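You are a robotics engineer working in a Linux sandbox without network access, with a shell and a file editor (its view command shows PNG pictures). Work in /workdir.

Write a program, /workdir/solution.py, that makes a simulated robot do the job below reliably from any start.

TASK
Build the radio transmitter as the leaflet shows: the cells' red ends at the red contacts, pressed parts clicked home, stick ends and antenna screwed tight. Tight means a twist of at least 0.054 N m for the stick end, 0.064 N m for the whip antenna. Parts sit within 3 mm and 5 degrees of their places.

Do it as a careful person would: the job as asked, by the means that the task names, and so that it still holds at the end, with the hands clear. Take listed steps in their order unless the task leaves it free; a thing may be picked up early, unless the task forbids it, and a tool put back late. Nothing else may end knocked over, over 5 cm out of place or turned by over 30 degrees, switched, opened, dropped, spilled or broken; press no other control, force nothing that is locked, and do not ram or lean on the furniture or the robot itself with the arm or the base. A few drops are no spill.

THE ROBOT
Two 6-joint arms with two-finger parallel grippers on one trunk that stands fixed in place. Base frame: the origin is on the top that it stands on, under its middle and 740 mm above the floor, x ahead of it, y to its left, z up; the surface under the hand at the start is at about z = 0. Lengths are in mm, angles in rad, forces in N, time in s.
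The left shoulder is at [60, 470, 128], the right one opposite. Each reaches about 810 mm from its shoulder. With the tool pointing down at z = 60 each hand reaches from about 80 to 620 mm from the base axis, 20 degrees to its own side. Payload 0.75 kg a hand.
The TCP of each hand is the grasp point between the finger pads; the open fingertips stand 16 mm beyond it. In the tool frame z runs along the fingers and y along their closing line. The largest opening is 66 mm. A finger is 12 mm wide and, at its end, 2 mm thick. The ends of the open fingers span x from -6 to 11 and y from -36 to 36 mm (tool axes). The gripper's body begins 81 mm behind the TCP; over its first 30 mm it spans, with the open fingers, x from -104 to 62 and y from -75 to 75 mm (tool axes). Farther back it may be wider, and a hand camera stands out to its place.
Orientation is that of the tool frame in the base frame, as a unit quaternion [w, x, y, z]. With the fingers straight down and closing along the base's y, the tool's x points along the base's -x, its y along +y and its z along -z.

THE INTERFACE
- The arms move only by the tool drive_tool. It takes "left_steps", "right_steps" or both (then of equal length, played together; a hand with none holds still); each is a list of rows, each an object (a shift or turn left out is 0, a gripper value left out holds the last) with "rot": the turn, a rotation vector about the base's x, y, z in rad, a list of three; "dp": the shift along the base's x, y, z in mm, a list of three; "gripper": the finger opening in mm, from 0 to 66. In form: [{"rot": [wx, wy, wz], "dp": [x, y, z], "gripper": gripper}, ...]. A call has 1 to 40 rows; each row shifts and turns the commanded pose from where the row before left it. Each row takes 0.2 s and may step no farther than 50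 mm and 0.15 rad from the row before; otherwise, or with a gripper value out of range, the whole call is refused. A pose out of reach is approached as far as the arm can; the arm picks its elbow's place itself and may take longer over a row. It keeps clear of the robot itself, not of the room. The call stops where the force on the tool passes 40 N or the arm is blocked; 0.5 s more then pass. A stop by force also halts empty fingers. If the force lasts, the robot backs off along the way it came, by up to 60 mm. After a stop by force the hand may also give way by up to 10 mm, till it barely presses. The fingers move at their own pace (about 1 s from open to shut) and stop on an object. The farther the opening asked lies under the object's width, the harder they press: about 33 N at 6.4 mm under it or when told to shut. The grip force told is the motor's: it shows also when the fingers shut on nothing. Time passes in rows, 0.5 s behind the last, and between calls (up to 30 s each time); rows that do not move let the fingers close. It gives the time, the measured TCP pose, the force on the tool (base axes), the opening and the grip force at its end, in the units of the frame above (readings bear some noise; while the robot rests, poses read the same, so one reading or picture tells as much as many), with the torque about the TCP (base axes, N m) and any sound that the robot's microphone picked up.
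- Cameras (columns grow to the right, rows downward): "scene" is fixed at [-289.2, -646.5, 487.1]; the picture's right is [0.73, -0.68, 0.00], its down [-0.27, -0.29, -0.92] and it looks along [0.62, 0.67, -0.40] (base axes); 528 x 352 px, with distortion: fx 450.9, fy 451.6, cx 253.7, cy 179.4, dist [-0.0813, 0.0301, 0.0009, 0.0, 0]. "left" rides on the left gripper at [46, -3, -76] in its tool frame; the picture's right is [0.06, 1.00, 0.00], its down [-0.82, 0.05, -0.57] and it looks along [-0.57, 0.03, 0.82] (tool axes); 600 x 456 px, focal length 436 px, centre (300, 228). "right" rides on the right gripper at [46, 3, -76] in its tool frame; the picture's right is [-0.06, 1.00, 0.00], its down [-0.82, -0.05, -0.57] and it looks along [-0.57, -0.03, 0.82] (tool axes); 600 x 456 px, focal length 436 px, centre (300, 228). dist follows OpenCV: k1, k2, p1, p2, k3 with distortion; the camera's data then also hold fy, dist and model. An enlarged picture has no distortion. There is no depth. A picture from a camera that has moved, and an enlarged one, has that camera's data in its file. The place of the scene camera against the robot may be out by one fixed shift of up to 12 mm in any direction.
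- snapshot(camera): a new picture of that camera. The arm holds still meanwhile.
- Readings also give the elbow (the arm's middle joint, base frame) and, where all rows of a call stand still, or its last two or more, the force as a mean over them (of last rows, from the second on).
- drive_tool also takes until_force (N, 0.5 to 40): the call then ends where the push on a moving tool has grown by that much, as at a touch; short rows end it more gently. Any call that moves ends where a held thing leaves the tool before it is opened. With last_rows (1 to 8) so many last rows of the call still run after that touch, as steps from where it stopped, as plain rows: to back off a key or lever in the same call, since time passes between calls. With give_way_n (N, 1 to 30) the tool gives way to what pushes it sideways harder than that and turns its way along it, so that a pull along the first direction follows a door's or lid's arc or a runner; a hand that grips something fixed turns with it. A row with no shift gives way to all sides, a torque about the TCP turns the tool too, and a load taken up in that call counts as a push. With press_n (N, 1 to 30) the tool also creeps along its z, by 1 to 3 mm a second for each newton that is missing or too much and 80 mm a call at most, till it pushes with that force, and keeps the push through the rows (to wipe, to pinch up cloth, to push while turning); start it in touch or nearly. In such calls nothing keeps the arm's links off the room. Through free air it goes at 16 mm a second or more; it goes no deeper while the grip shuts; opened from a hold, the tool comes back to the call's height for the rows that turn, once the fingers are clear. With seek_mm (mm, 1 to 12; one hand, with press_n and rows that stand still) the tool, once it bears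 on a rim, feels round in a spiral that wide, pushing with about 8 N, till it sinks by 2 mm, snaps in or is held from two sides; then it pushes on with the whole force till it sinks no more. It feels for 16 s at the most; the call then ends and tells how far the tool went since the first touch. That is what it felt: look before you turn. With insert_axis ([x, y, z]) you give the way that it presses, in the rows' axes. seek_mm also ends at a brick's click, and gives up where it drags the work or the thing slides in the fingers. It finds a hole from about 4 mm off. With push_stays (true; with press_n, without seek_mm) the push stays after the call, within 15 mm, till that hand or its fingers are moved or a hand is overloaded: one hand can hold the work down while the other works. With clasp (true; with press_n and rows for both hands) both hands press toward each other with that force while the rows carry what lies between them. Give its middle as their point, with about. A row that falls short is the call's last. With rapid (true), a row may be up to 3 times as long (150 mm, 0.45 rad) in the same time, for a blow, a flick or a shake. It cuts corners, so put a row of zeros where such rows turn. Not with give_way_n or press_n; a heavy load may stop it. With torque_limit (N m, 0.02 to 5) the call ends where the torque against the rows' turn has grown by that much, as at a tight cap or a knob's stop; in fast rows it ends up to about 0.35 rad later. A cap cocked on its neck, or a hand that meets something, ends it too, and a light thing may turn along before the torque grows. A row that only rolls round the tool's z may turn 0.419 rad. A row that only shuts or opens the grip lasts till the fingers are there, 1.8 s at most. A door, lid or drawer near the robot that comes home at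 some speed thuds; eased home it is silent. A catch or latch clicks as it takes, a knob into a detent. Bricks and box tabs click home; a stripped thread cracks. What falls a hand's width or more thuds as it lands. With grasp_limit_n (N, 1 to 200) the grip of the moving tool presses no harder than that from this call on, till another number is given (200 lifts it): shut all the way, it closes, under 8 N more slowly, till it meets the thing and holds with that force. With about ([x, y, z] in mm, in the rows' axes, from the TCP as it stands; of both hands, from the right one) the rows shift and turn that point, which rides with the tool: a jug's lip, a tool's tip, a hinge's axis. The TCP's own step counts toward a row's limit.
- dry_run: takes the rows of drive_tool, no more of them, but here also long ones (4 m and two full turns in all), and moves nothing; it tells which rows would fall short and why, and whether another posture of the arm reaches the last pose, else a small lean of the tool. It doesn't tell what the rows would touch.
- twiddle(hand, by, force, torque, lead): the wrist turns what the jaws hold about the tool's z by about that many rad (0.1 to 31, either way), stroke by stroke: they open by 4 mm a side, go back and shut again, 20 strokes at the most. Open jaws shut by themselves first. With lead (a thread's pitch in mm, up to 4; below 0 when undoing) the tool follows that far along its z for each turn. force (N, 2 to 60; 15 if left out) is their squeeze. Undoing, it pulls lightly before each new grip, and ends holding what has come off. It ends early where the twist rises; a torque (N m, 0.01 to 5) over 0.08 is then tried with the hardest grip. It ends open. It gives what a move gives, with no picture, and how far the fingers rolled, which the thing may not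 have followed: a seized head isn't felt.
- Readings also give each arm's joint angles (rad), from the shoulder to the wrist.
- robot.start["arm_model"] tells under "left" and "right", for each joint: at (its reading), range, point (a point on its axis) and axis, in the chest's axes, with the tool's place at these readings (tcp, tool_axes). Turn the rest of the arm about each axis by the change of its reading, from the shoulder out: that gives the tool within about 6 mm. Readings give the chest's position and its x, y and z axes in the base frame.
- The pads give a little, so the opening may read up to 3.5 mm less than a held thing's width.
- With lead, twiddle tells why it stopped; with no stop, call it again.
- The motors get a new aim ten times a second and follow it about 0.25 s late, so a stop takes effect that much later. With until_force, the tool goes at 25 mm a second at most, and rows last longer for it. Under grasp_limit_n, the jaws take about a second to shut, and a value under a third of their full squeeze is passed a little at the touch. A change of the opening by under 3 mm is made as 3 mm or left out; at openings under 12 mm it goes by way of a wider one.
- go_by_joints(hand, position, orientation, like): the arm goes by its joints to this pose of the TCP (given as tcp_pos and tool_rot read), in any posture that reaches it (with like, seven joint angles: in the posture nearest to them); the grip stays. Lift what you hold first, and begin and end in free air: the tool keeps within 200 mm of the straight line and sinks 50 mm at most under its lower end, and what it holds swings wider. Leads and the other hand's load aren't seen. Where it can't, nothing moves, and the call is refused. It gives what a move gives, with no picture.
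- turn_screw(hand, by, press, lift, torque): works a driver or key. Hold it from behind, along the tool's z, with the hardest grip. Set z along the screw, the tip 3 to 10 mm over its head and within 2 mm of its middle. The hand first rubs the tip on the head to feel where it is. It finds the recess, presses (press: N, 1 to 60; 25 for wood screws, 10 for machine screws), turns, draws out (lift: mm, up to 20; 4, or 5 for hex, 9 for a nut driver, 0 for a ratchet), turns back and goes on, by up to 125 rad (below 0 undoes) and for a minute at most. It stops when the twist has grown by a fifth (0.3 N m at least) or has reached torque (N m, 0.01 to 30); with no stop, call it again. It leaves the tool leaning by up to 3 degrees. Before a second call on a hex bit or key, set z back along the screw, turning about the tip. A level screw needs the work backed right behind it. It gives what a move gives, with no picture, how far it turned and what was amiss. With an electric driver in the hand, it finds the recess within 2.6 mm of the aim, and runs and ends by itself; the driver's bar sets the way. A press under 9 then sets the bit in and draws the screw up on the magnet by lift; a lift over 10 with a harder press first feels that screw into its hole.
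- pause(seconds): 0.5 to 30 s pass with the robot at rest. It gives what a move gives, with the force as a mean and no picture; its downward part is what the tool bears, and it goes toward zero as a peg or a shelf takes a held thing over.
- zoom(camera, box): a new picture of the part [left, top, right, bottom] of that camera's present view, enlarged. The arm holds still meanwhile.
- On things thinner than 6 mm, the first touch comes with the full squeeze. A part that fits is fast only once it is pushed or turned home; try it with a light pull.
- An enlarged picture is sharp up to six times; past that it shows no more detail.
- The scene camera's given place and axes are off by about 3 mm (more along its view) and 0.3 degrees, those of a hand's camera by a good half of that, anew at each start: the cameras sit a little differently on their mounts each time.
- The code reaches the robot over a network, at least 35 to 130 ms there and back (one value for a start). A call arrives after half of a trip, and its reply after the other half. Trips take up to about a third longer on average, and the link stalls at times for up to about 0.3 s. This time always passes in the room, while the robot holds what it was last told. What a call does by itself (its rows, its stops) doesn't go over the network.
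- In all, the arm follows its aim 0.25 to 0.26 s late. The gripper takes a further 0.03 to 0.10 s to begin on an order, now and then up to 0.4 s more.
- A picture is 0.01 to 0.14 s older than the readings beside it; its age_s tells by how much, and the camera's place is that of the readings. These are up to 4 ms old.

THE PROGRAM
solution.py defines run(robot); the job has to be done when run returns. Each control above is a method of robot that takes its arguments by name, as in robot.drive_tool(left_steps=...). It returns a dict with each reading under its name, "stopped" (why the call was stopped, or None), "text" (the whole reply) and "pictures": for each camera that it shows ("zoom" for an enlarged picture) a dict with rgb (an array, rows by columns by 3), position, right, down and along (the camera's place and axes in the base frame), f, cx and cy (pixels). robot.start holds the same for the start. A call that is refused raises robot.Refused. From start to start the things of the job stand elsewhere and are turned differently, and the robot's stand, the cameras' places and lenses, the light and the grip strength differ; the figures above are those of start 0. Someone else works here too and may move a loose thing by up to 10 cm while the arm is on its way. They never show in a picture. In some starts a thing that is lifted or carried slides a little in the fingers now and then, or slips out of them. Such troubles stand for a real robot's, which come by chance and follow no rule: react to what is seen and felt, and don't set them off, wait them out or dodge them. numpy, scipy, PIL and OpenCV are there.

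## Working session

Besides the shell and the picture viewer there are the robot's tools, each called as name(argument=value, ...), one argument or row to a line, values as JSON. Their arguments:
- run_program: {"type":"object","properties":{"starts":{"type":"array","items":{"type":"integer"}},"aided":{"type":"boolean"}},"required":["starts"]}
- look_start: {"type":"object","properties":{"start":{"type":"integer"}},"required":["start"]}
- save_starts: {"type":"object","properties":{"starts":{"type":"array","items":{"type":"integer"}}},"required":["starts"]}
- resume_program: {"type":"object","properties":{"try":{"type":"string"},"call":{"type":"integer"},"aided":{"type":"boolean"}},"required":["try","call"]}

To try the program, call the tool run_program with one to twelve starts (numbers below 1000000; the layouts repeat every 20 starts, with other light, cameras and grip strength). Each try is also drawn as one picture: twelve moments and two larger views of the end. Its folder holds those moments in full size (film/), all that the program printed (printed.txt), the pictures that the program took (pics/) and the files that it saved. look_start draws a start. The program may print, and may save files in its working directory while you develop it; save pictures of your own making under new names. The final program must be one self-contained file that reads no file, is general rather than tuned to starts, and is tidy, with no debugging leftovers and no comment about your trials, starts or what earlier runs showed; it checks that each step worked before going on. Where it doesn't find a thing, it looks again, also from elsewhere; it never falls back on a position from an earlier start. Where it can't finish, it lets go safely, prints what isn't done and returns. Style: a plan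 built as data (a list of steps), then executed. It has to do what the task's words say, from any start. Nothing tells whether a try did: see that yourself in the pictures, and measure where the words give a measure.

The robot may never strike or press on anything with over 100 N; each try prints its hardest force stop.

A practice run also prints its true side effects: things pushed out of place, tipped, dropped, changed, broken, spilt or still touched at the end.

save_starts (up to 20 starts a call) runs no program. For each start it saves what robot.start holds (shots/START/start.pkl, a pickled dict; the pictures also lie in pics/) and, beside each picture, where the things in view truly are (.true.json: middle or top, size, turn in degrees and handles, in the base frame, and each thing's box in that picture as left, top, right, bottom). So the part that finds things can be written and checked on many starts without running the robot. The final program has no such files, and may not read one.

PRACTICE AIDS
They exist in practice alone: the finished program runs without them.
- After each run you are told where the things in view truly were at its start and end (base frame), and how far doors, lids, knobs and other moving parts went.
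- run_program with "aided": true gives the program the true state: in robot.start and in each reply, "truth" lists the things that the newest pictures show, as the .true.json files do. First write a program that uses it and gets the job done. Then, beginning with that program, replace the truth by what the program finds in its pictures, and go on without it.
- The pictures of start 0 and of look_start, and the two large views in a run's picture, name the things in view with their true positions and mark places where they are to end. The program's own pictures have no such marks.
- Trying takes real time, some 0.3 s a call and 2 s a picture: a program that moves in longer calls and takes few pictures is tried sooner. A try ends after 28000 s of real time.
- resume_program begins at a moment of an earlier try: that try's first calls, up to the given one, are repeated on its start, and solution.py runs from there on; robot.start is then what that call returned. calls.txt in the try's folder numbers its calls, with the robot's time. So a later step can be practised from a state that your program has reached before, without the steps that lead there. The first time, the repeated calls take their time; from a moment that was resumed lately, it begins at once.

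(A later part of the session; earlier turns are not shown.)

```bash
cd /workdir; cat dev/job.py
```

```text
from work import *

# ---------------------------------------------------------------- building

ROLL_RANGE = 2.7  # the wrist screws from minus this to plus this
FREE_RUN, THREAD = 15.8, 19.5  # the threads are three turns long: they run freely for so many rad, and end within so many


class Builder(Worker):
    """The plan's actions. Each checks its work and raises Trouble if that is amiss."""

    def __init__(self, robot):
        super().__init__(robot)
        self.placed = None  # the part that is in its seat but not yet finished and checked

    def hand(self, side):
        return self.use(self.arms[side == "right"])

    def learn(self, side):
        arm, before = self.hand(side), self.case
        self.study_case(arm, [(1.5, 0.5), (-1.5, 0.5), (0, 0.1), (2.4, 0.1), (-2.4, 0.1)])
        if self.other(arm).sightings:
            self.align(arm, before)
        self.survey(arm)

    def free_seats(self):
        """What is still to be mounted, in its order: (arm, kind, seat)."""
        steps = [step.details for step in PLAN if "seat" in step.details][sum(map(len, self.mounted.values())):]
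        return [(self.arms[step["kind"].side == "right"], step["kind"], step["seat"]) for step in steps]

    def settle_case(self, margin):
        """Has the case where the arms reach all of its free seats with that margin, or as nearly as there is room."""
        seats = self.free_seats()
        for attempt in range(3):
            now = *self.case[:2, 3], heading(self.case[:3, 0])
            note("case ease", self.ease(now, seats).min(), self.case[:3, 3], heading(self.case[:3, 0]) * 57.3) if margin or self.ease(now, seats).min() < 8 else 0  # dev
            if self.ease(now, seats).min() > margin:
                return
            goal = self.best_place(seats)
            if self.reach(goal, seats) < self.reach(now, seats) + 5:
                return
            self.move_case(goal)

    def fetch(self, arm, kind, seat):
        """Gets a part into the hand so that it can go to its seat."""
        if arm.held:
            return
        self.settle_case(0)
        kinds = [kind, LYING[kind]] if kind in LYING else [kind]
        part = self.locate(self.use(arm), kinds)
        if self.hemmed_in(part):
            self.move_case(self.best_place(self.free_seats(), part.place[:3, 3]))
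            part = self.locate(self.use(arm), kinds)
        for attempt in range(6):
            if part.kind is not kind:
                part = (self.stand_up if part.kind.axle else self.lay_down)(arm, part, kind)
                continue
            score, grasp, width, turned_seat = self.choose(arm, part, seat)
            alone, easy, easy_width = self.grasps(arm, part)[0]
            if score > (alone - 0.25 if attempt < 2 else min(alone - 0.25, -0.6)):
                part.seat = turned_seat
                return self.pick(arm, part, grasp, width)
            serving = sorted(((self.fitting(arm, kind, seat, *way)[0], way[0]) for way in kind.grasps()),
                             key=lambda s: -s[0])[:6]
            place = self.bare_spot(arm, part, easy, easy_width, kind.rest,
                                   lambda at: max(score + arm.comfort(at @ grasp) for score, grasp in serving))
            part = self.restage(arm, part, easy, easy_width, place, kinds)
        raise Trouble("the %s can't be taken the right way" % kind.name)

    def insert(self, arm, force):
        """Brings the held part to its seat and pushes it in."""
        part = arm.held
        entered = max(3.5, part.kind.entry * 0.55)
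        for attempt in range(2):
            arm.heard = []
            height = arm.press(self.present(arm, part.seat)[2, 3], entered, force)
            note("pressed", height, arm.heard)  # dev
            if height < entered or arm.clicked():
                return
            arm.shift((part.kind.entry + 20) * Z, pace=5)
        self.missed.append((inv(self.case) @ arm.tool)[:3, 0])
        raise Trouble("the %s doesn't enter its seat" % part.kind.name)

    def click_in(self, kind, seat):
        arm = self.hand(kind.side)
        if not self.placed:
            self.fetch(arm, kind, seat)
            self.insert(arm, 34)
            if not arm.clicked():
                arm.press(arm.tool[2, 3], 4, 40)
            self.release(arm, 6, 35)
            if not arm.clicked():
                self.give_up_part(arm, "doesn't click home")
        self.finish(arm, 4, 7)

    def lay_in(self, kind, seat):
        arm = self.hand(kind.side)
        if not self.placed:
            self.fetch(arm, kind, seat)
            self.insert(arm, 12)
            self.release(arm, 6, 35)
        self.finish(arm)

    def screw_on(self, kind, seat, torque):
        arm = self.hand(kind.side)
        if not self.placed:
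            self.fetch(arm, kind, seat)
            self.insert(arm, 7)
            arm.floor = max(arm.floor, seat[2, 3] + kind.height + 18)
            self.release(arm, 9, 24)
        part = self.placed
        if not part.tight and not self.sits(arm, raised(part.seat, 1.5), 5, 9):
            self.give_up_part(arm, "doesn't stand on its thread")
        while not part.tight:
            if part.turned > 55:
                raise Trouble("the %s doesn't get tight" % kind.name)
            self.regrip(arm, part)
            self.stroke(arm, part, torque)
        self.finish(arm)

    def release(self, arm, wider, lift):
        self.placed = arm.held
        arm.let_go(self.placed.width + wider, lift)

    def regrip(self, arm, part):
        """Winds the wrist back, sees where the case has crept to, and grips the part on its thread.

        The squeeze is set so that the fingers slip well before the thread could strip.
        """

        def grasp():
            point, turn = apply(self.case @ part.seat, 5 * Z), grip_turn(0)
            roll = backward(arm.side, pinch(point, turn))[5] - arm.bias[5]
            return pinch(point, turn @ rot(Z * (-ROLL_RANGE - roll)))

        go = arm.move if norm(offset(arm.tool, grasp())[:2]) < 20 else arm.travel
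        go(raised(grasp(), 24), opening=part.width + 24)
        self.sight(arm, [(part.solids, self.case @ part.seat)])
        if not arm.descend(grasp(), (14, 7, 3, 0), part.width + 10):
            raise Trouble("the fingers met something beside the %s" % part.kind.name)
        arm.grip(0, 25 if part.turned < 26 else 33)
        note("regrip", arm.width, offset(grasp(), arm.tool) * DEG)  # dev
        if abs(arm.width - part.width) > 3:
            missing = arm.width < 6
            arm.let_go(part.width + 10)
            if missing:
                self.give_up_part(arm, "has left its thread")
            raise Trouble("the fingers missed the %s" % part.kind.name)
        part.in_hand, arm.held = inv(arm.tool) @ self.case @ part.seat, part

    def stroke(self, arm, part, torque):
        """Turns the gripped part through the wrist's range, or till it is tight, and lets go.

        It is tight when a torque over the one wanted has stopped the wrist twice, or when the fingers, which hold
        more than that, slip round it at the thread's end and so work their way down.
        """
        lead, top = arm.lean(4), 0.0
        while arm.read[5] < ROLL_RANGE - 0.3 and not part.tight:
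            roll, ending = arm.read[5], part.turned > FREE_RUN
            stopped = arm.twist(min(0.9 if ending else 1.8, ROLL_RANGE - roll), lead, ending * (torque + 0.02))
            part.turned, part.stops, top = part.turned + arm.read[5] - roll, part.stops + stopped, max(top, arm.tool[2, 3])
            part.tight = part.stops > 1 or (part.turned > THREAD and top - arm.tool[2, 3] > 2.8)
            note("   twist", part.turned, arm.reply[arm.side + "_torque"][2], arm.tool[:3, 3], arm.force, arm.width, "STOP" * stopped)  # dev
            if stopped and not part.tight:
                lead = arm.lean(4)
        if not part.tight:
            arm.lean(-4)
        arm.let_go(part.width + 9, 35 if part.tight else 24)

    def give_up_part(self, arm, why):
        """Takes the placed part to be loose again, so that it is looked for on the case."""
        name, self.placed = self.placed.kind.name, None
        arm.lost[name] = self.case[:3, 3]
        raise Trouble("the %s %s" % (name, why))

    def sits(self, arm, seat, shift, tilt):
        """Whether the placed part is within so many mm and degrees of a seat, seen from here or else from above."""
        kind = self.placed.kind
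        for afresh in False, True:
            if afresh:
                goal = arm.gaze(apply(self.case @ seat, kind.corners.mean(0)), 200, leans=(0.45, 0.3, 0.6), spare=(0, 50))
                arm.travel(arm.tool if goal is None else goal, opening=66)
            self.sight(arm, [(kind.solids, self.case @ seat)])
            place = self.case @ seat
            view = View(arm, kind.box(place, 10))
            found = max((view.fit(kind.solids, place, doubt, spread((2, 2, 1), 2), 5, [(self.solids, self.case)])
                         for doubt in (1, 2.5)), key=lambda f: f.share - 0.06 * norm(offset(place, f.place)[:3]))
            miss = offset(seat, inv(self.case) @ found.place)
            note("set", found.share, found.count, miss * DEG)  # dev
            save_overlay(view, kind.solids, found, "set")  # dev
            if found.share > (0.3 if afresh else 0.45) and norm(miss[:3]) < shift and norm(miss[3:5]) < math.radians(tilt):
                return True
        return False

    def finish(self, arm, shift=3, tilt=5):
        """Checks the placed part and counts it as a piece of the case from now on."""
        kind, seat = self.placed.kind, self.placed.seat
        if not self.sits(arm, seat, shift, tilt):
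            self.give_up_part(arm, "doesn't sit right")
        self.mounted.setdefault(kind, []).append(seat)
        self.solids = self.solids[len(CASE_FLOOR) * (kind is PLATE):] + [solid.moved(seat) for solid in kind.solids]
        self.points = np.vstack([self.points, apply(seat, kind.points)])
        self.placed = None
        self.forget()

    def rise(self, arm):
        """Gets the hand up out of the work; a part that is in its seat stays there."""
        if arm.held and arm.held is self.placed:
            arm.let_go(arm.held.width + 9)
        arm.move(raised(arm.tool, max(0.0, arm.floor + arm.lowest(arm.tool) - arm.tool[2, 3])), pace=15)

    def regroup(self, thorough):
        """After a trouble: gets the hand clear and takes stock. A held part is kept unless it is to be thorough."""
        arm = self.busy
        arm.stale = True
        self.rise(arm)
        if arm.held and arm.held.seat is None:
            self.put_aside(arm)
        if arm.held:
            self.use(self.other(arm))
        else:
            self.find_case(arm)
        for arm in self.arms:
            if arm.held and thorough:
                self.put_aside(self.use(arm))
                self.find_case(arm)
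        if self.left.views and self.right.views:
            self.settle_case(0)

    def withdraw(self):
        self.rise(self.busy)
        for arm in sorted(self.arms, key=lambda a: a is not self.busy):
            if arm.held:
                self.put_aside(arm)
            self.park(arm)


# ---------------------------------------------------------------- the plan


class Step:
    def __init__(self, name, action, **details):
        self.name, self.action, self.details = name, action, details


PLAN = [
    Step("look round with the left hand", Builder.learn, side="left"),
    Step("look round with the right hand", Builder.learn, side="right"),
    Step("set the case within reach", Builder.settle_case, margin=10),
    Step("first cell", Builder.click_in, kind=CELL, seat=flat(-42, -38, 10.3)),
    Step("second cell", Builder.click_in, kind=CELL, seat=flat(42, -38, 10.3)),
    Step("radio module", Builder.click_in, kind=MODULE, seat=flat(0, 16, 6.5)),
    Step("red gimbal", Builder.lay_in, kind=RED, seat=flat(-50, 20, 6.5)),
    Step("blue gimbal", Builder.lay_in, kind=BLUE, seat=flat(50, 20, 6.5)),
    Step("face plate", Builder.click_in, kind=PLATE, seat=flat(0, 0, 30)),
    Step("screen", Builder.click_in, kind=SCREEN, seat=flat(0, -36, 33.1)),
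    Step("first trim knob", Builder.click_in, kind=KNOB, seat=flat(-74, 54, 35)),
    Step("second trim knob", Builder.click_in, kind=KNOB, seat=flat(74, 54, 35)),
    Step("first stick end", Builder.screw_on, kind=STICK, seat=flat(-50, 20, 42.1), torque=0.054),
    Step("second stick end", Builder.screw_on, kind=STICK, seat=flat(50, 20, 42.1), torque=0.054),
    Step("whip antenna", Builder.screw_on, kind=ANTENNA, seat=flat(0, 54, 35.1), torque=0.064),
]
TRIES = 6


def carry_out(builder, step):
    """Does one step of the plan, again after a trouble. False if it can't be done."""
    for attempt in range(TRIES):
        try:
            if attempt:
                builder.regroup(thorough=attempt > 1)
            step.action(builder, **step.details)
            return True
        except (Trouble, builder.left.robot.Refused) as trouble:
            print("%s: %s" % (step.name, trouble))
            note("TROUBLE", step.name, trouble)  # dev
    return False


def run(robot):
    robot = Counted(robot); LOG.append(open("log.txt", "w")); t0, c0 = time.time(), time.process_time()  # dev
    if RESUME: robot.start = dict(robot.start, pictures=pickle.load(open("/workdir/shots/0/start.pkl", "rb"))["pictures"])  # dev
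    builder = Builder(robot)
    todo = list(PLAN)
    if RESUME: builder, more = load_state(robot, RESUME); todo = PLAN[more["n"]:]  # dev
    while todo:
        note("=====", todo[0].name, "real", round(time.time() - t0), "cpu", round(time.process_time() - c0), "sim", robot.t, "MB", resource.getrusage(0).ru_maxrss // 1000); dump_state(builder, len(PLAN) - len(todo), n=len(PLAN) - len(todo))  # dev
        if not carry_out(builder, todo[0]):
            break
        todo.pop(0)
    try:
        builder.withdraw()
    except (Trouble, robot.Refused) as trouble:
        print("clearing the hands: %s" % trouble)
    print("not done: " + ", ".join(step.name for step in todo) if todo else "the transmitter is built")
    note("===== end real", round(time.time() - t0), "cpu", round(time.process_time() - c0), "sim", robot.t)  # dev
```

```bash
cd /workdir; cat dev/work.py
```

```text
from bench import *

# ---------------------------------------------------------------- handling parts


def room(tool, width, points, slack=2.0):
    """How far each finger can open beyond a width before it meets one of the points, or passes within slack of it."""
    x, y, z = apply(inv(tool), points).T
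    back = 16 - z
    if np.any((back > 88) & (x > -112) & (x < 70) & (np.abs(y) < 83)):
        return np.full(2, -10.0)
    near = (back > -1.5) & (np.abs(x - 3) < 5 + slack + 0.25 * back)
    gap = np.abs(y) - width / 2 - 1.9 - 0.28 * np.maximum(back, 0)
    return np.array([gap[near & (side * y > width / 2 - 1)].min(initial=16.0) for side in (1, -1)])


def within(points, centre, radius):
    return points[np.linalg.norm(points[:, :2] - centre[:2], axis=1) < radius]


class Worker(Bench):
    def __init__(self, robot):
        super().__init__(robot)
        self.mounted, self.tall = {}, {}  # the seats that each kind has taken; points on the tall parts that wait
        self.forget()

    def forget(self):
        """Clears what has been learnt the hard way about the part at work."""
        self.vain = np.zeros((0, 3))  # where it was looked for in vain
        self.bumps = []  # where the fingers met something beside it
        self.missed = []  # how the hand stood when it missed its seat

    def survey(self, arm):
        super().survey(arm)
        for kind in (RED, BLUE, ANTENNA):
            if kind.side == arm.side and kind not in self.mounted:
                for _, at in kind.spots(arm.views, 1):
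                    self.tall[kind] = apply(raised(at, 3), kind.points[::4])

    def obstacles(self, but=None):
        """Points on the case and on the tall parts that wait in the tray."""
        return np.vstack([apply(self.case, self.points[self.points[:, 2] > 25][::3])]
                         + [points for kind, points in self.tall.items() if not but or kind.name != but.name])

    def clutter(self, view, part):
        """Points on whatever the picture shows close round a part, taken to be as high as a tray's rim.

        The part's own shadow is left out: it lies near it, gets lighter outward and doesn't run on in a straight line.
        """
        eye, grid = view.eye[:3, 3], ground_grid(part.place[:3, 3], part.kind.radius + 22, 0.7, 15.0)
        creases, clear = view.colours(grid, view.picture.creases())
        own = np.zeros(grid.shape[:2], np.uint8)
        for solid in part.solids:
            rays = apply(part.place, solid.points) - eye
            corners = (eye + rays * (15 - eye[2]) / rays[:, 2:] - grid[0, 0])[:, :2] / 0.7
            cv2.fillConvexPoly(own, cv2.convexHull(np.int32(corners.round())), 1)
        apart = 0.7 * cv2.distanceTransform(1 - own, cv2.DIST_L2, 5)
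        light = np.log(view.colours(grid)[0].mean(-1) + 12)
        darkens = sum(a * b for a, b in zip(np.gradient(light), np.gradient(apart))) < -0.02
        marked = clear & (creases > 0.5) & (apart > 2.2)
        sure = np.uint8(marked & (darkens | (apart > 8.5)))
        lines = cv2.HoughLinesP(np.uint8(marked), 1, math.pi / 180, 30, minLineLength=45, maxLineGap=12)
        for x0, y0, x1, y1 in [] if lines is None else lines.reshape(-1, 4):
            if max(apart[y0, x0], apart[y1, x1]) > 13:
                cv2.line(sure, (x0, y0), (x1, y1), 1)
        points = grid[marked & (0.7 * cv2.distanceTransform(1 - sure, cv2.DIST_L2, 5) < 3)]
        if LOG: im = np.uint8(view.colours(grid)[0]); im[marked] //= 2; im[marked & (0.7 * cv2.distanceTransform(1 - sure, cv2.DIST_L2, 5) < 3)] = 255, 0, 255; cv2.imwrite("c%03d.png" % len(VIEWS), im[::-1, :, ::-1])  # dev
        return np.vstack([points + Z, points - 4 * Z])

    def inspect(self, arm, kinds, guess, level=0.0, at_case=False):
        """Takes a close look from above at a place where a part may be, lying in one of these ways on that level."""
        centre = apply(guess, kinds[0].corners.mean(0))
        goal = arm.gaze(centre, 175 + kinds[0].radius * 0.6, leans=(0.6, 0.45, 0.75, 0.9), spare=(0, 50, 100))
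        if goal is None:
            return None
        arm.travel(goal, opening=66)
        view = View(arm, kinds[0].box(guess, 18))
        if not at_case:
            view.blinds.append((CASE_BOX, inv(view.eye) @ self.case))
        starts = [(kind, at) for kind in kinds for _, at in kind.spots([view], 2, level)] + [(kinds[0], guess)]
        fits = []
        for stage, (handicap, tilt, shifts) in enumerate([
                (0, 0.5, [flat(0, 0)]), (0.06, 5, [flat(0, 0)]),
                (0, 0.5, [flat(0, 0, 0, yaw) for yaw in (-0.6, -0.3, 0.3, 0.6) if kinds[0].period]),
                (0.12, 15, [flat(0, 0, height) for height in (0, 9, -9, 18)[:4 if at_case else 2]])]):
            if stage > 1 and max((f[0] for f in fits), default=0) > 0.7:
                break
            for (kind, at), shift in product(starts, shifts):
                found = kind.fit(view, at @ shift, 3 + tilt / 5, spread((6, 6, 3 + tilt / 3), (tilt, tilt, 10)))
                if found.place[2, 3] > level - 9:
                    fits.append(((found.share - handicap) * min(found.count / 40, 1), kind, found))
        note("inspect", kinds[0].name, kinds[0].axle, guess[:3, 3], np.array([f[0] for f in fits])[:12], *[x for s, k, f in [max(fits, key=lambda f: f[0])] for x in (s, f.count, f.place[:3, 3], rotvec(f.place[:3, :3]) * 57.3)] if fits else [])  # dev
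        fits and save_overlay(view, max(fits, key=lambda f: f[0])[1].solids, max(fits, key=lambda f: f[0])[2], "inspect")  # dev
        bests = [max((f for f in fits if f[1] is kind), key=lambda f: f[0], default=(0, kind, None)) for kind in kinds]
        for score, kind, found in sorted(bests, key=lambda f: (f[1] is STICK, -f[0])):
            if score < 0.3 or not view.painted(kind.solids, found.place):
                continue
            part = Part(kind, found.place, found.hold)
            if kind in UPTURNED and holed(view, raised(found.place, kind.height), BORES[kind.name]):
                part = Part(UPTURNED[kind], found.place, found.hold)
            elif score < kind.proof - 0.1 * at_case:
                continue
            beside = apply(self.case, self.points) if at_case else self.clutter(view, part)
            part.around = np.vstack([beside, within(self.obstacles(kind), centre, 220), *self.bumps])
            if kind is not STICK or self.side_look(arm, part):
                return part
        return None

    def refit(self, view, part):
        """Fits a part, which has been seen from above, in a view from the side. On the case it may stand aslant."""
        found = part.kind.fit(view, part.place, 2.5, loosen(part.hold, 0.7, 0.3))
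        if found.share < 0.7:
            other = part.kind.fit(view, part.place, 5, loosen(part.hold, 2, 0.3))
            found = other if other.share > found.share + 0.1 else found
        if found.share < 0.5 and self.on_case(part.place[:3, 3]):
            top = part.kind.height * Z
            for tilt in X, Y, -X, -Y:
                other = part.kind.fit(view, part.place @ pose(top, rot(0.2 * tilt)) @ pose(-top), 3, spread((1.5, 1.5, 3), 10))
                found = max(found, other, key=lambda f: f.share)
        return found

    def side_look(self, arm, part):
        """Whether what looks like an upright stick end from above is one from the side, too."""
        goal = arm.gaze(apply(part.place, 10 * Z), 215, leans=(0, 0.15), spare=(0, 40))
        if goal is None or len(within(self.lookalikes(STICK), part.place[:3, 3], 10)):
            return False
        arm.travel(goal)
        view = View(arm, part.kind.box(part.place, 10))
        found = self.refit(view, part)
        part.place, part.hold = found.place, found.hold
        note("side", found.share, fluted(view, found.place), found.place[:3, 3], rotvec(found.place[:3, :3]) * 57.3)  # dev
        save_overlay(view, part.solids, found, "side")  # dev
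        return found.share > 0.35 and found.share + fluted(view, found.place) > 0.85

    def candidates(self, views, kinds, level, taken, count):
        """Where the views show a part that lies in one of these ways: (its way, its place), the likeliest first.

        Places count for less where it has been looked for in vain, and where the leaflet's drawings are.
        """
        found = []
        for kind in kinds:
            free = []
            for score, at in kind.spots(views, 30, level):
                doubts = len(within(self.vain, at[:3, 3], 12)) + (at[0, 3] > 440 and abs(at[1, 3]) < 330)
                if not len(within(taken, at[:3, 3], 8)):
                    free.append((score * 0.65 ** doubts / kind.likeness, kind, at))
            free.sort(key=lambda c: -c[0])
            found += [c for c in free[:count] if c[0] > 0.7 * free[0][0]]
        note("candidates", level, [(round(s, 2), k.axle, at[:2, 3].round()) for s, k, at in found])  # dev
        return [(kind, at) for _, kind, at in sorted(found, key=lambda c: -c[0])]

    def lookalikes(self, kind):
        """Places on the case where what looks like such a part is to be left alone: its mounted twin, the button."""
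        places = [seat[:3, 3] for seat in self.mounted.get(kind, [])] + [BUTTON] * (PLATE in self.mounted)
        return apply(self.case, np.reshape(places, (-1, 3)))

    def places_to_look(self, arm, kinds):
        """Places where a part may be: (its way of lying, its place, the level under it, whether that is at the case).

        It looks about anew when they run out.
        """
        for attempt in range(3):
            if attempt or kinds[0].name in arm.lost and self.on_case(arm.lost[kinds[0].name], 50):
                level, view = 33.0 if PLATE in self.mounted else 12.0, self.find_case(arm)[0]
                for kind, at in self.candidates([view], kinds, level, self.lookalikes(kinds[0]), 3):
                    if self.on_case(at[:3, 3], 25):
                        yield kind, at, level * self.on_case(at[:3, 3]), True
            if attempt or arm.stale:
                self.survey(arm)
            for kind, at in self.candidates(arm.views, kinds, 0.0, arm.gone, 2 + attempt):
                yield kind, at, 0.0, False

    def locate(self, arm, kinds):
        """Finds a part that lies in one of these ways."""
        for kind, at, level, at_case in self.places_to_look(arm, kinds):
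            part = self.inspect(arm, [kind] + [other for other in kinds if other is not kind], at, level, at_case)
            if part and not len(within(self.lookalikes(kinds[0]), part.place[:3, 3], 10)):
                return part
            self.vain = np.vstack([self.vain, at[:3, 3]])
        raise Trouble("the %s is not to be seen" % kinds[0].name)

    def grasps(self, arm, part):
        """The ways to take a part where it lies: (score, grasp, width), the best first."""
        options = []
        for grasp, width in part.kind.grasps():
            take = part.place @ grasp
            gap = min(room(take, width, part.around).min(), 70 - width)
            score = min(arm.comfort(take), arm.comfort(raised(take, 35))) + 0.02 * min(gap, 8) + 0.1 * min(gap - 3, 0) \
                - 0.2 * abs(grasp[2, 0]) - 0.004 * norm(apply(grasp, (3 - part.kind.beyond, 0, 16))[:2])
            options.append((score, grasp, width))
        return sorted(options, key=lambda o: -o[0])

    def fitting(self, arm, kind, seat, grasp, width):
        """How well a grasp serves at the seat, and the turn of the seat with which it serves best."""
        points, options = within(self.points, seat[:3, 3], 130), []
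        probes = [(15, y, 40) for y in (-70, -50, -30, 30, 50, 70)]
        for turn in kind.turns():
            at = seat @ turn @ grasp
            put, gap = self.case @ at, room(at, width, points).min()
            in_sight = (np.abs(apply(at, probes)[:, :2]) < (92, 70)).all(1).mean()
            misses = sum(at[:3, 0] @ way > 0.8 for way in self.missed)
            options.append((min(arm.comfort(put), arm.comfort(raised(put, kind.entry + 30))) - 0.32 + 0.12 * in_sight
                            - 0.15 * (at[:3, 0] @ kind.facing < 0) + 0.015 * min(gap, 5) - (gap < 2) - 0.1 * misses,
                            seat @ turn))
        return max(options, key=lambda o: o[0])

    def choose(self, arm, part, seat):
        """The best grasp for taking a part straight to its seat: (score, grasp, width, the seat's turn that suits)."""
        options = []
        for ease, grasp, width in self.grasps(arm, part)[:120 // len(part.kind.turns()) + 30]:
            score, turned_seat = self.fitting(arm, part.kind, seat, grasp, width)
            options.append((ease + score, grasp, width, turned_seat))
        best = max(options, key=lambda o: o[0])  # dev
        note("choose", best[0], best[2], best[1][:3, 3], best[1][:3, 0], best[3][:3, 0], "pick alone", self.grasps(arm, part)[0][0])  # dev
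        return max(options, key=lambda o: o[0])

    def pick(self, arm, part, grasp, width):
        kind = part.kind
        gaps = np.clip(room(part.place @ grasp, width, part.around) / 2 + 0.4, 1.2, min(7, (66 - width) / 2))
        opening, aside = width + gaps.sum(), pose(Y * (gaps[0] - gaps[1]) / 2)
        arm.travel(raised(part.place @ grasp @ aside, 32), opening=max(opening, min(66, width + 14)))
        view = View(arm, kind.box(part.place, 6))
        found = self.refit(view, part)
        note("hover", gaps, found.share, found.count, offset(part.place, found.place) * DEG, found.place[:3, 3], rotvec(found.place[:3, :3]) * 57.3)  # dev
        save_overlay(view, part.solids, found, "hover")  # dev
        if found.share < 0.4:
            raise Trouble("the %s has moved" % kind.name)
        part.place = found.place
        heights = (22, 13, 7, 3, 0) if gaps.min() < 4 else (15, 5, 0)
        down = arm.descend(part.place @ grasp @ aside, heights, opening if arm.width > opening + 1.5 else None)
        tips = apply(arm.tool, [(3, side * (opening / 2 + 1), 16) for side in (1, -1)])
        part.in_hand = inv(arm.tool) @ part.place
        part.in_hand[1, 3] -= apply(part.in_hand, grasp[:3, 3])[1]
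        if down:
            arm.grip(0)
            note("gripped", arm.width, width, arm.force)  # dev
        if not down or not -4.5 < arm.width - width < 0.8:
            self.bumps.append(np.vstack([tips + height * Z for height in (0, 4)]))
            arm.let_go(opening, 30)
            if kind.axle and abs(gaps[0] - gaps[1]) > 1 and abs(grasp[1, 1]) > 0.9:
                self.roll_away(arm, part, arm.tool[:3, 1] * np.sign(gaps[0] - gaps[1]))
            raise Trouble("the fingers don't get hold of the %s" % kind.name)
        arm.held, part.width, part.pinched = part, width, apply(grasp, (3, 0, 16))
        arm.gone = np.vstack([arm.gone, apply(part.place, kind.points)])
        arm.lost.pop(kind.name, None)
        self.tall = {other: points for other, points in self.tall.items() if other.name != kind.name}
        arm.shift(22 * Z, pace=6)

    def roll_away(self, arm, part, way):
        """Rolls a lying part some millimetres that way under the shut fingertips, off what it lies against."""
        top = apply(part.place, 2 * part.kind.axle * Z)
        goal = max((pinch(top, grip_turn(heading(way) + turn)) for turn in ALONG), key=arm.comfort)
        arm.travel(raised(goal, 25), opening=0)
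        arm.descend(goal, (15, 8, 3))
        arm.shift(-9 * Z, pace=1.5, until_force=3)
        arm.shift(13 * way, pace=3)
        arm.shift(30 * Z)
        self.bumps = []

    def set_down(self, arm, place, floor=None):
        """Carries the held part to a bare place, lowers it till it touches and lets go."""
        part = arm.held
        goal = place @ inv(part.in_hand)
        arm.travel(raised(goal, 22), floor)
        arm.descend(goal, (14, 9))
        arm.shift(-14 * Z, pace=1.5, until_force=4)
        note("set down", offset(goal, arm.tool) * DEG, arm.force, arm.reply["stopped"])  # dev
        part.place = arm.tool @ part.in_hand
        arm.let_go(part.width + 12)

    def bare_spot(self, arm, part, grasp, width, rest, suits=lambda place: 0.0):
        """A place on the bare table near a part, where it can lie as `rest`, in the direction that suits best."""
        kind, space = part.kind, self.open_space()
        from_case = np.linalg.norm(np.maximum(np.abs(apply(inv(self.case), TABLE)[..., :2]) - (94, 66), 0), axis=-1)
        distance = np.linalg.norm(TABLE[..., :2] - part.place[:2, 3], axis=-1)
        reach = np.linalg.norm(TABLE[..., :2] - SHOULDER[arm.side][:2], axis=-1)
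        worth = np.minimum(np.minimum(space, from_case - 20), kind.radius + 28) - 0.04 * distance - 0.06 * np.abs(reach - 330)
        worth[(TABLE[..., 0] < 130) | (TABLE[..., 0] > 400)] = -np.inf
        points, best = self.obstacles(kind), (-np.inf,)
        for k in np.argsort(-worth[::6, ::6], axis=None)[:16]:
            for yaw in ROUND:
                place = flat(*TABLE[::6, ::6].reshape(-1, 3)[k, :2], 0, yaw) @ rest
                score = 0.01 * worth[::6, ::6].flat[k] + min(arm.comfort(place @ grasp), arm.comfort(raised(place @ grasp, 40))) \
                    + suits(place) - (room(place @ grasp, width, points).min() < 8)
                best = max(best, (score, place), key=lambda b: b[0])
        note("spot", best[0], best[1][:3, 3])  # dev
        return best[1]

    def put_aside(self, arm):
        """Sets what the hand holds down: a small part on the bare table, a big one where it came from."""
        part = arm.held
        place = part.place
        if part.kind.radius < 60:
            place = self.bare_spot(arm, part, inv(part.in_hand), part.width, part.kind.rest)
        self.set_down(arm, place)

    def restage(self, arm, part, grasp, width, place, kinds):
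        """Moves a part to a place from where it can be taken better, and finds it there again."""
        self.pick(arm, part, grasp, width)
        self.set_down(arm, place)
        middle = part.place[:3, 3] + part.place[:3, 2] * part.kind.axle
        part = self.inspect(arm, kinds, flat(*middle[:2], 0, heading(part.place[:3, 0])))
        if part is None:
            raise Trouble("the %s is not where it was put" % kinds[0].name)
        return part

    def measure(self, arm):
        """Sees how the held part sits between the fingers."""
        part, arm.held = arm.held, None
        guess = arm.tool @ part.in_hand
        view = View(arm, part.kind.box(guess, 4))
        arm.held = part

        def fit(guess, doubt, hold):
            return view.fit(part.solids, guess, doubt, in_axes(hold, arm.tool), 5)

        found = max((fit(guess, doubt, spread((2, 1, 1.2), (2, 3, 2))) for doubt in (1, 2.5)), key=lambda f: f.share)
        wanted = found.share + 0.12
        for drop, turn in product((0, 4, 9, 14), (0, -0.15, 0.15, -0.35, 0.35)):
            if found.share > 0.62 or drop > part.kind.height - 5:
                break
            slid = arm.tool @ pose((3, 0, 14 + drop), rot(Y * turn)) @ pose((-3, 0, -14)) @ part.in_hand
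            other = fit(fit(slid, 4, spread((3, 1, 3), (2, 6, 2))).place, 2, spread((3, 1, 3), (2, 6, 2)))
            if other.share > wanted:
                found, wanted = other, other.share
        note("in hand", found.share, found.count, offset(part.in_hand, inv(arm.tool) @ found.place) * DEG, (inv(arm.tool) @ found.place)[:3, 3], arm.width)  # dev
        save_overlay(view, part.solids, found, "hand")  # dev
        if found.share < 0.45:
            part.seat = None
            raise Trouble("the %s can't be made out between the fingers" % part.kind.name)
        part.in_hand = inv(arm.tool) @ found.place

    def sight(self, arm, blinds=()):
        """Puts the case's place right by a picture from where the hand is."""
        view, fits = View(arm), []
        for doubt in 2, 5, 10:
            fits.append(view.fit(self.solids, self.case, doubt, spread((doubt, doubt, 0.7), (0.25, 0.25, doubt / 3)), 5, blinds))
            if fits[-1].share > 0.65:
                break
        found = max(fits, key=lambda f: f.share - 0.04 * min(norm(offset(self.case, f.place)[:3]), 4))
        note("sight", np.array([f.share for f in fits]), found.count, offset(self.case, found.place) * DEG)  # dev
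        save_overlay(view, self.solids, found, "case")  # dev
        if found.share < 0.33 + 7 / max(found.count, 1):
            raise Trouble("the case is not where it was")
        self.case = found.place

    def aim(self, arm, seat):
        """The tool's pose that puts the held part on its seat."""
        part = arm.held
        place, now = self.case @ seat, arm.tool @ part.in_hand
        if not part.kind.period:
            place = pose(place[:3, 3], swing(now[:3, 2], place[:3, 2]) @ now[:3, :3])
        return place @ inv(part.in_hand)

    def present(self, arm, seat):
        """Carries the held part to its seat and lowers it till it just enters."""
        part, entry = arm.held, arm.held.kind.entry
        for attempt in range(3):
            arm.travel(raised(self.case @ seat @ inv(part.in_hand), entry + 28))
            self.measure(arm)
            self.sight(arm)
            goal = self.aim(arm, seat)
            gap = room(raised(inv(self.case) @ goal, 2.5), part.width, within(self.points, seat[:3, 3], 130), 0).min()
            if goal[2, 2] > -0.88 or gap < -1 or apply(part.in_hand, part.pinched)[2] > 22:
                part.seat = None
                raise Trouble("the %s has slid too far in the fingers" % part.kind.name)
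            if norm(offset(arm.tool, goal)[3:]) > 0.03:
                arm.move(raised(goal, entry + 31))
            arm.descend(goal, entry + np.array([20, 12, 6]))
            self.measure(arm)
            self.sight(arm)
            goal = self.aim(arm, seat)
            miss = offset(arm.tool, goal)
            note("   aim", miss * DEG)  # dev
            if norm(miss[:2]) < 4 and norm(miss[3:]) < 0.045:
                break

        def heights():
            for height in 3.5, 2.6, 1.8, 1.2, 0.7:
                yield entry + height
                if height < 3 and norm(offset(arm.tool, goal)[:2]) < 0.5:
                    break
            yield from (entry - 0.5, entry - 2.5)

        arm.descend(goal, heights())
        return goal

    def hole_end(self, arm, part):
        """Looks at a lying round part from both ends, for its height and to turn its frame's x toward the hole."""
        kind, rays, votes = part.kind, [(apply(part.place, part.kind.axle * Z), Z)], []
        for turn, way in zip(kind.turns(), (1, -1)):
            place = part.place @ turn
            goal = arm.gaze(place[:3, 3], 225, heading(place[:3, 0]) + np.array([0, -0.3, 0.3]), (0, 0.1), (0, 40))
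            if goal is not None:
                arm.travel(goal)
                view = View(arm, kind.box(place, 10))
                found = kind.fit(view, place, 2, part.hold)
                save_overlay(view, part.solids, found, "end")  # dev
                hole = holed(view, place @ pose((kind.foot, 0, kind.axle), rot(Y * math.pi / 2)), BORES[kind.name])
                if hole or found.share > 0.4:
                    votes.append(way * (2 if hole else -1))
                if found.share > 0.4:
                    middle = apply(found.place, kind.axle * Z)
                    rays.append((middle, unit(view.eye[:3, 3] - middle)))
        if len(rays) < 2:
            raise Trouble("the %s has moved" % kind.name)
        across = [np.eye(3) - np.outer(way, way) for _, way in rays]
        middle = np.linalg.solve(sum(across), sum(a @ point for a, (point, _) in zip(across, rays)))
        part.place[:3, 3] = *middle[:2], max(middle[2] - kind.axle, 0)
        note("ends", votes, part.place[:3, 3], heading(part.place[:3, 0]) * 57.3)  # dev
        part.place = part.place @ kind.turns()[sum(votes) < 0]

    def lay_down(self, arm, part, upright):
        """Tips a round part that stands on its head over onto its side."""
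        point, width, _ = part.kind.grips[0]
        grasp = pinch(point, grip_turn(0, -0.55))
        part.place = max((part.place @ turn for turn in part.kind.turns()),
                         key=lambda at: min(arm.comfort(raised(at @ grasp, height)) for height in (0, 35))
                         + 0.1 * min(room(at @ grasp, width, part.around).min(), 4))
        place = self.bare_spot(arm, part, grasp, width, pose(Z * width / 2 * math.sin(1.15), rot(-Y * 1.15)))
        return self.restage(arm, part, grasp, width, place, [LYING[upright], upright])

    def stand_up(self, arm, part, upright):
        """Sets a lying round part on its open end, or first where the hand has the room for that."""
        kind, width = part.kind, part.kind.grips[0][1]
        if len(kind.turns()) > 1:
            self.hole_end(arm, part)
        grasp, points = pinch((0, 0, kind.axle - 1.8 - 1.5 * (upright is ANTENNA)), grip_turn(0, 0.58)), self.obstacles(upright)
        gap = room(part.place @ grasp, width, part.around).min()
        ease = min(arm.comfort(raised(part.place @ grasp, height)) for height in (0, 35))
        note("lean grasp", gap, ease)  # dev
        if gap < 4 or ease < 0.03:
            _, plain, plain_width = self.grasps(arm, part)[0]
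            place = self.bare_spot(arm, part, plain, plain_width, np.eye(4),
                                   lambda at: arm.comfort(at @ grasp) - (room(at @ grasp, width, points).min() < 8))
            return self.restage(arm, part, plain, plain_width, place, [kind, upright])
        tip = math.pi / 2 if upright is ANTENNA else 1.4
        rest = pose(Z * (kind.foot * math.sin(tip) + kind.axle * math.cos(tip)), rot(Y * tip)) @ pose(-kind.axle * Z)
        place = self.bare_spot(arm, part, grasp, width, rest, lambda at: arm.comfort(pose(at[:3, 3] + 30 * Z, grip_turn(math.pi))))
        return self.restage(arm, part, grasp, width, place, [upright, kind])

    def hemmed_in(self, part):
        """Whether a part lies so close beside the case that the fingers have no room."""
        gap = max(room(part.place @ grasp, width, part.around).min() for grasp, width in part.kind.grasps())
        return gap < 2.5 and self.on_case(apply(part.place, part.corners), 20).any() and not self.on_case(part.place[:3, 3])

    def ease(self, places, seats):
        """For each seat and each place of the case (x, y, yaw), how far inside its arm's reach the seat lies, in mm."""
        x, y, yaw = np.transpose(places)
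        margins = []
        for arm, kind, seat in seats:
            at = x + 1j * y + complex(*seat[:2, 3]) * np.exp(1j * yaw) - complex(*SHOULDER[arm.side][:2])
            swing_left = (LIMITS[1, 0] - np.abs(np.angle(at) - arm.bias[0])) * np.abs(at)
            roll = np.abs(wrap(heading(-kind.facing) + yaw - np.angle(at))) * kind.facing.any()
            roll_left = 150 * (LIMITS[1, 5] - abs(arm.bias[5]) - roll)
            margins.append(np.min([564 - np.abs(at), swing_left, roll_left, 350 - at.real], axis=0))
        return np.array(margins)

    def reach(self, places, seats):
        """What places are worth: the worst seat counts most, but little beyond a fair margin; the first goes before the rest."""
        ease = self.ease(places, seats)
        worst = ease.min(0)
        return np.minimum(worst, 12 + 0.25 * np.minimum(worst, 30)) + 3 * np.minimum(ease[0] - 10, 0) \
            + 0.4 * np.minimum(ease, 60).mean(0)

    def best_place(self, seats, keep_off=None):
        """The place (x, y, yaw) for the case that has the seats within reach and room round it, most of all at keep_off."""
        for arm in self.arms:
            if arm.stale and not arm.held:
                self.survey(arm)
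        places = np.array(list(product(range(180, 335, 5), range(-110, 110, 5), np.radians(range(0, 360, 10)))))
        open_space, space = self.open_space(), 30.0
        if keep_off is not None:
            open_space = np.minimum(open_space, np.linalg.norm(TABLE[..., :2] - keep_off[:2], axis=-1) - 36)
        origin, turn = places[:, 0] + 1j * places[:, 1] - complex(*TABLE[0, 0, :2]), np.exp(1j * places[:, 2])
        for x, y in product(np.linspace(-94, 94, 25), np.linspace(-66, 66, 19)):
            under = np.round((origin + complex(x, y) * turn) / 3)
            space = np.minimum(space, open_space[under.imag.astype(int), np.maximum(under.real.astype(int), 0)])
        best = (self.reach(places, seats) + 0.5 * space - 200 * (space < 4)).argmax()
        note("case goal", places[best] * (1, 1, 57.3), self.ease(places[best], seats).min(), space[best])  # dev
        return places[best]

    def move_case(self, place):
        """Lifts the case to a place (x, y, yaw), and has the free hands study it there."""
        goal = flat(*place[:2], self.case[2, 3], place[2])
        kind = Kind("case", self.solids, None, 2 * math.pi, BOSS_GRIPS if PLATE in self.mounted else WALL_GRIPS, 0)
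        options = [(min(arm.comfort(raised(at @ grasp, h)) for at in (self.case, goal) for h in (0, 40)) - 0.2 * abs(grasp[2, 0])
                    - 0.002 * abs(grasp[0, 3]) - 0.2 * bool(arm.held), arm, grasp, width)
                   for arm in self.arms for grasp, width in kind.grasps()]
        score, arm, grasp, width = max(options, key=lambda o: o[0])
        note("case grasp", score, arm.side, grasp[:3, 3], grasp[:3, 0])  # dev
        if self.use(arm).held:
            self.put_aside(arm)
        part = Part(kind, self.case, spread(1.5, 0.5))
        self.pick(arm, part, grasp, width)
        self.set_down(arm, goal, 32)
        self.case = part.place
        self.study_case(arm, [(1.1, 0.1), (-1.1, 0.1)])
        if not self.other(arm).held:
            before = self.case
            self.study_case(self.other(arm), [(1.1, 0.1), (-1.1, 0.1)])
            self.align(self.other(arm), before)
```

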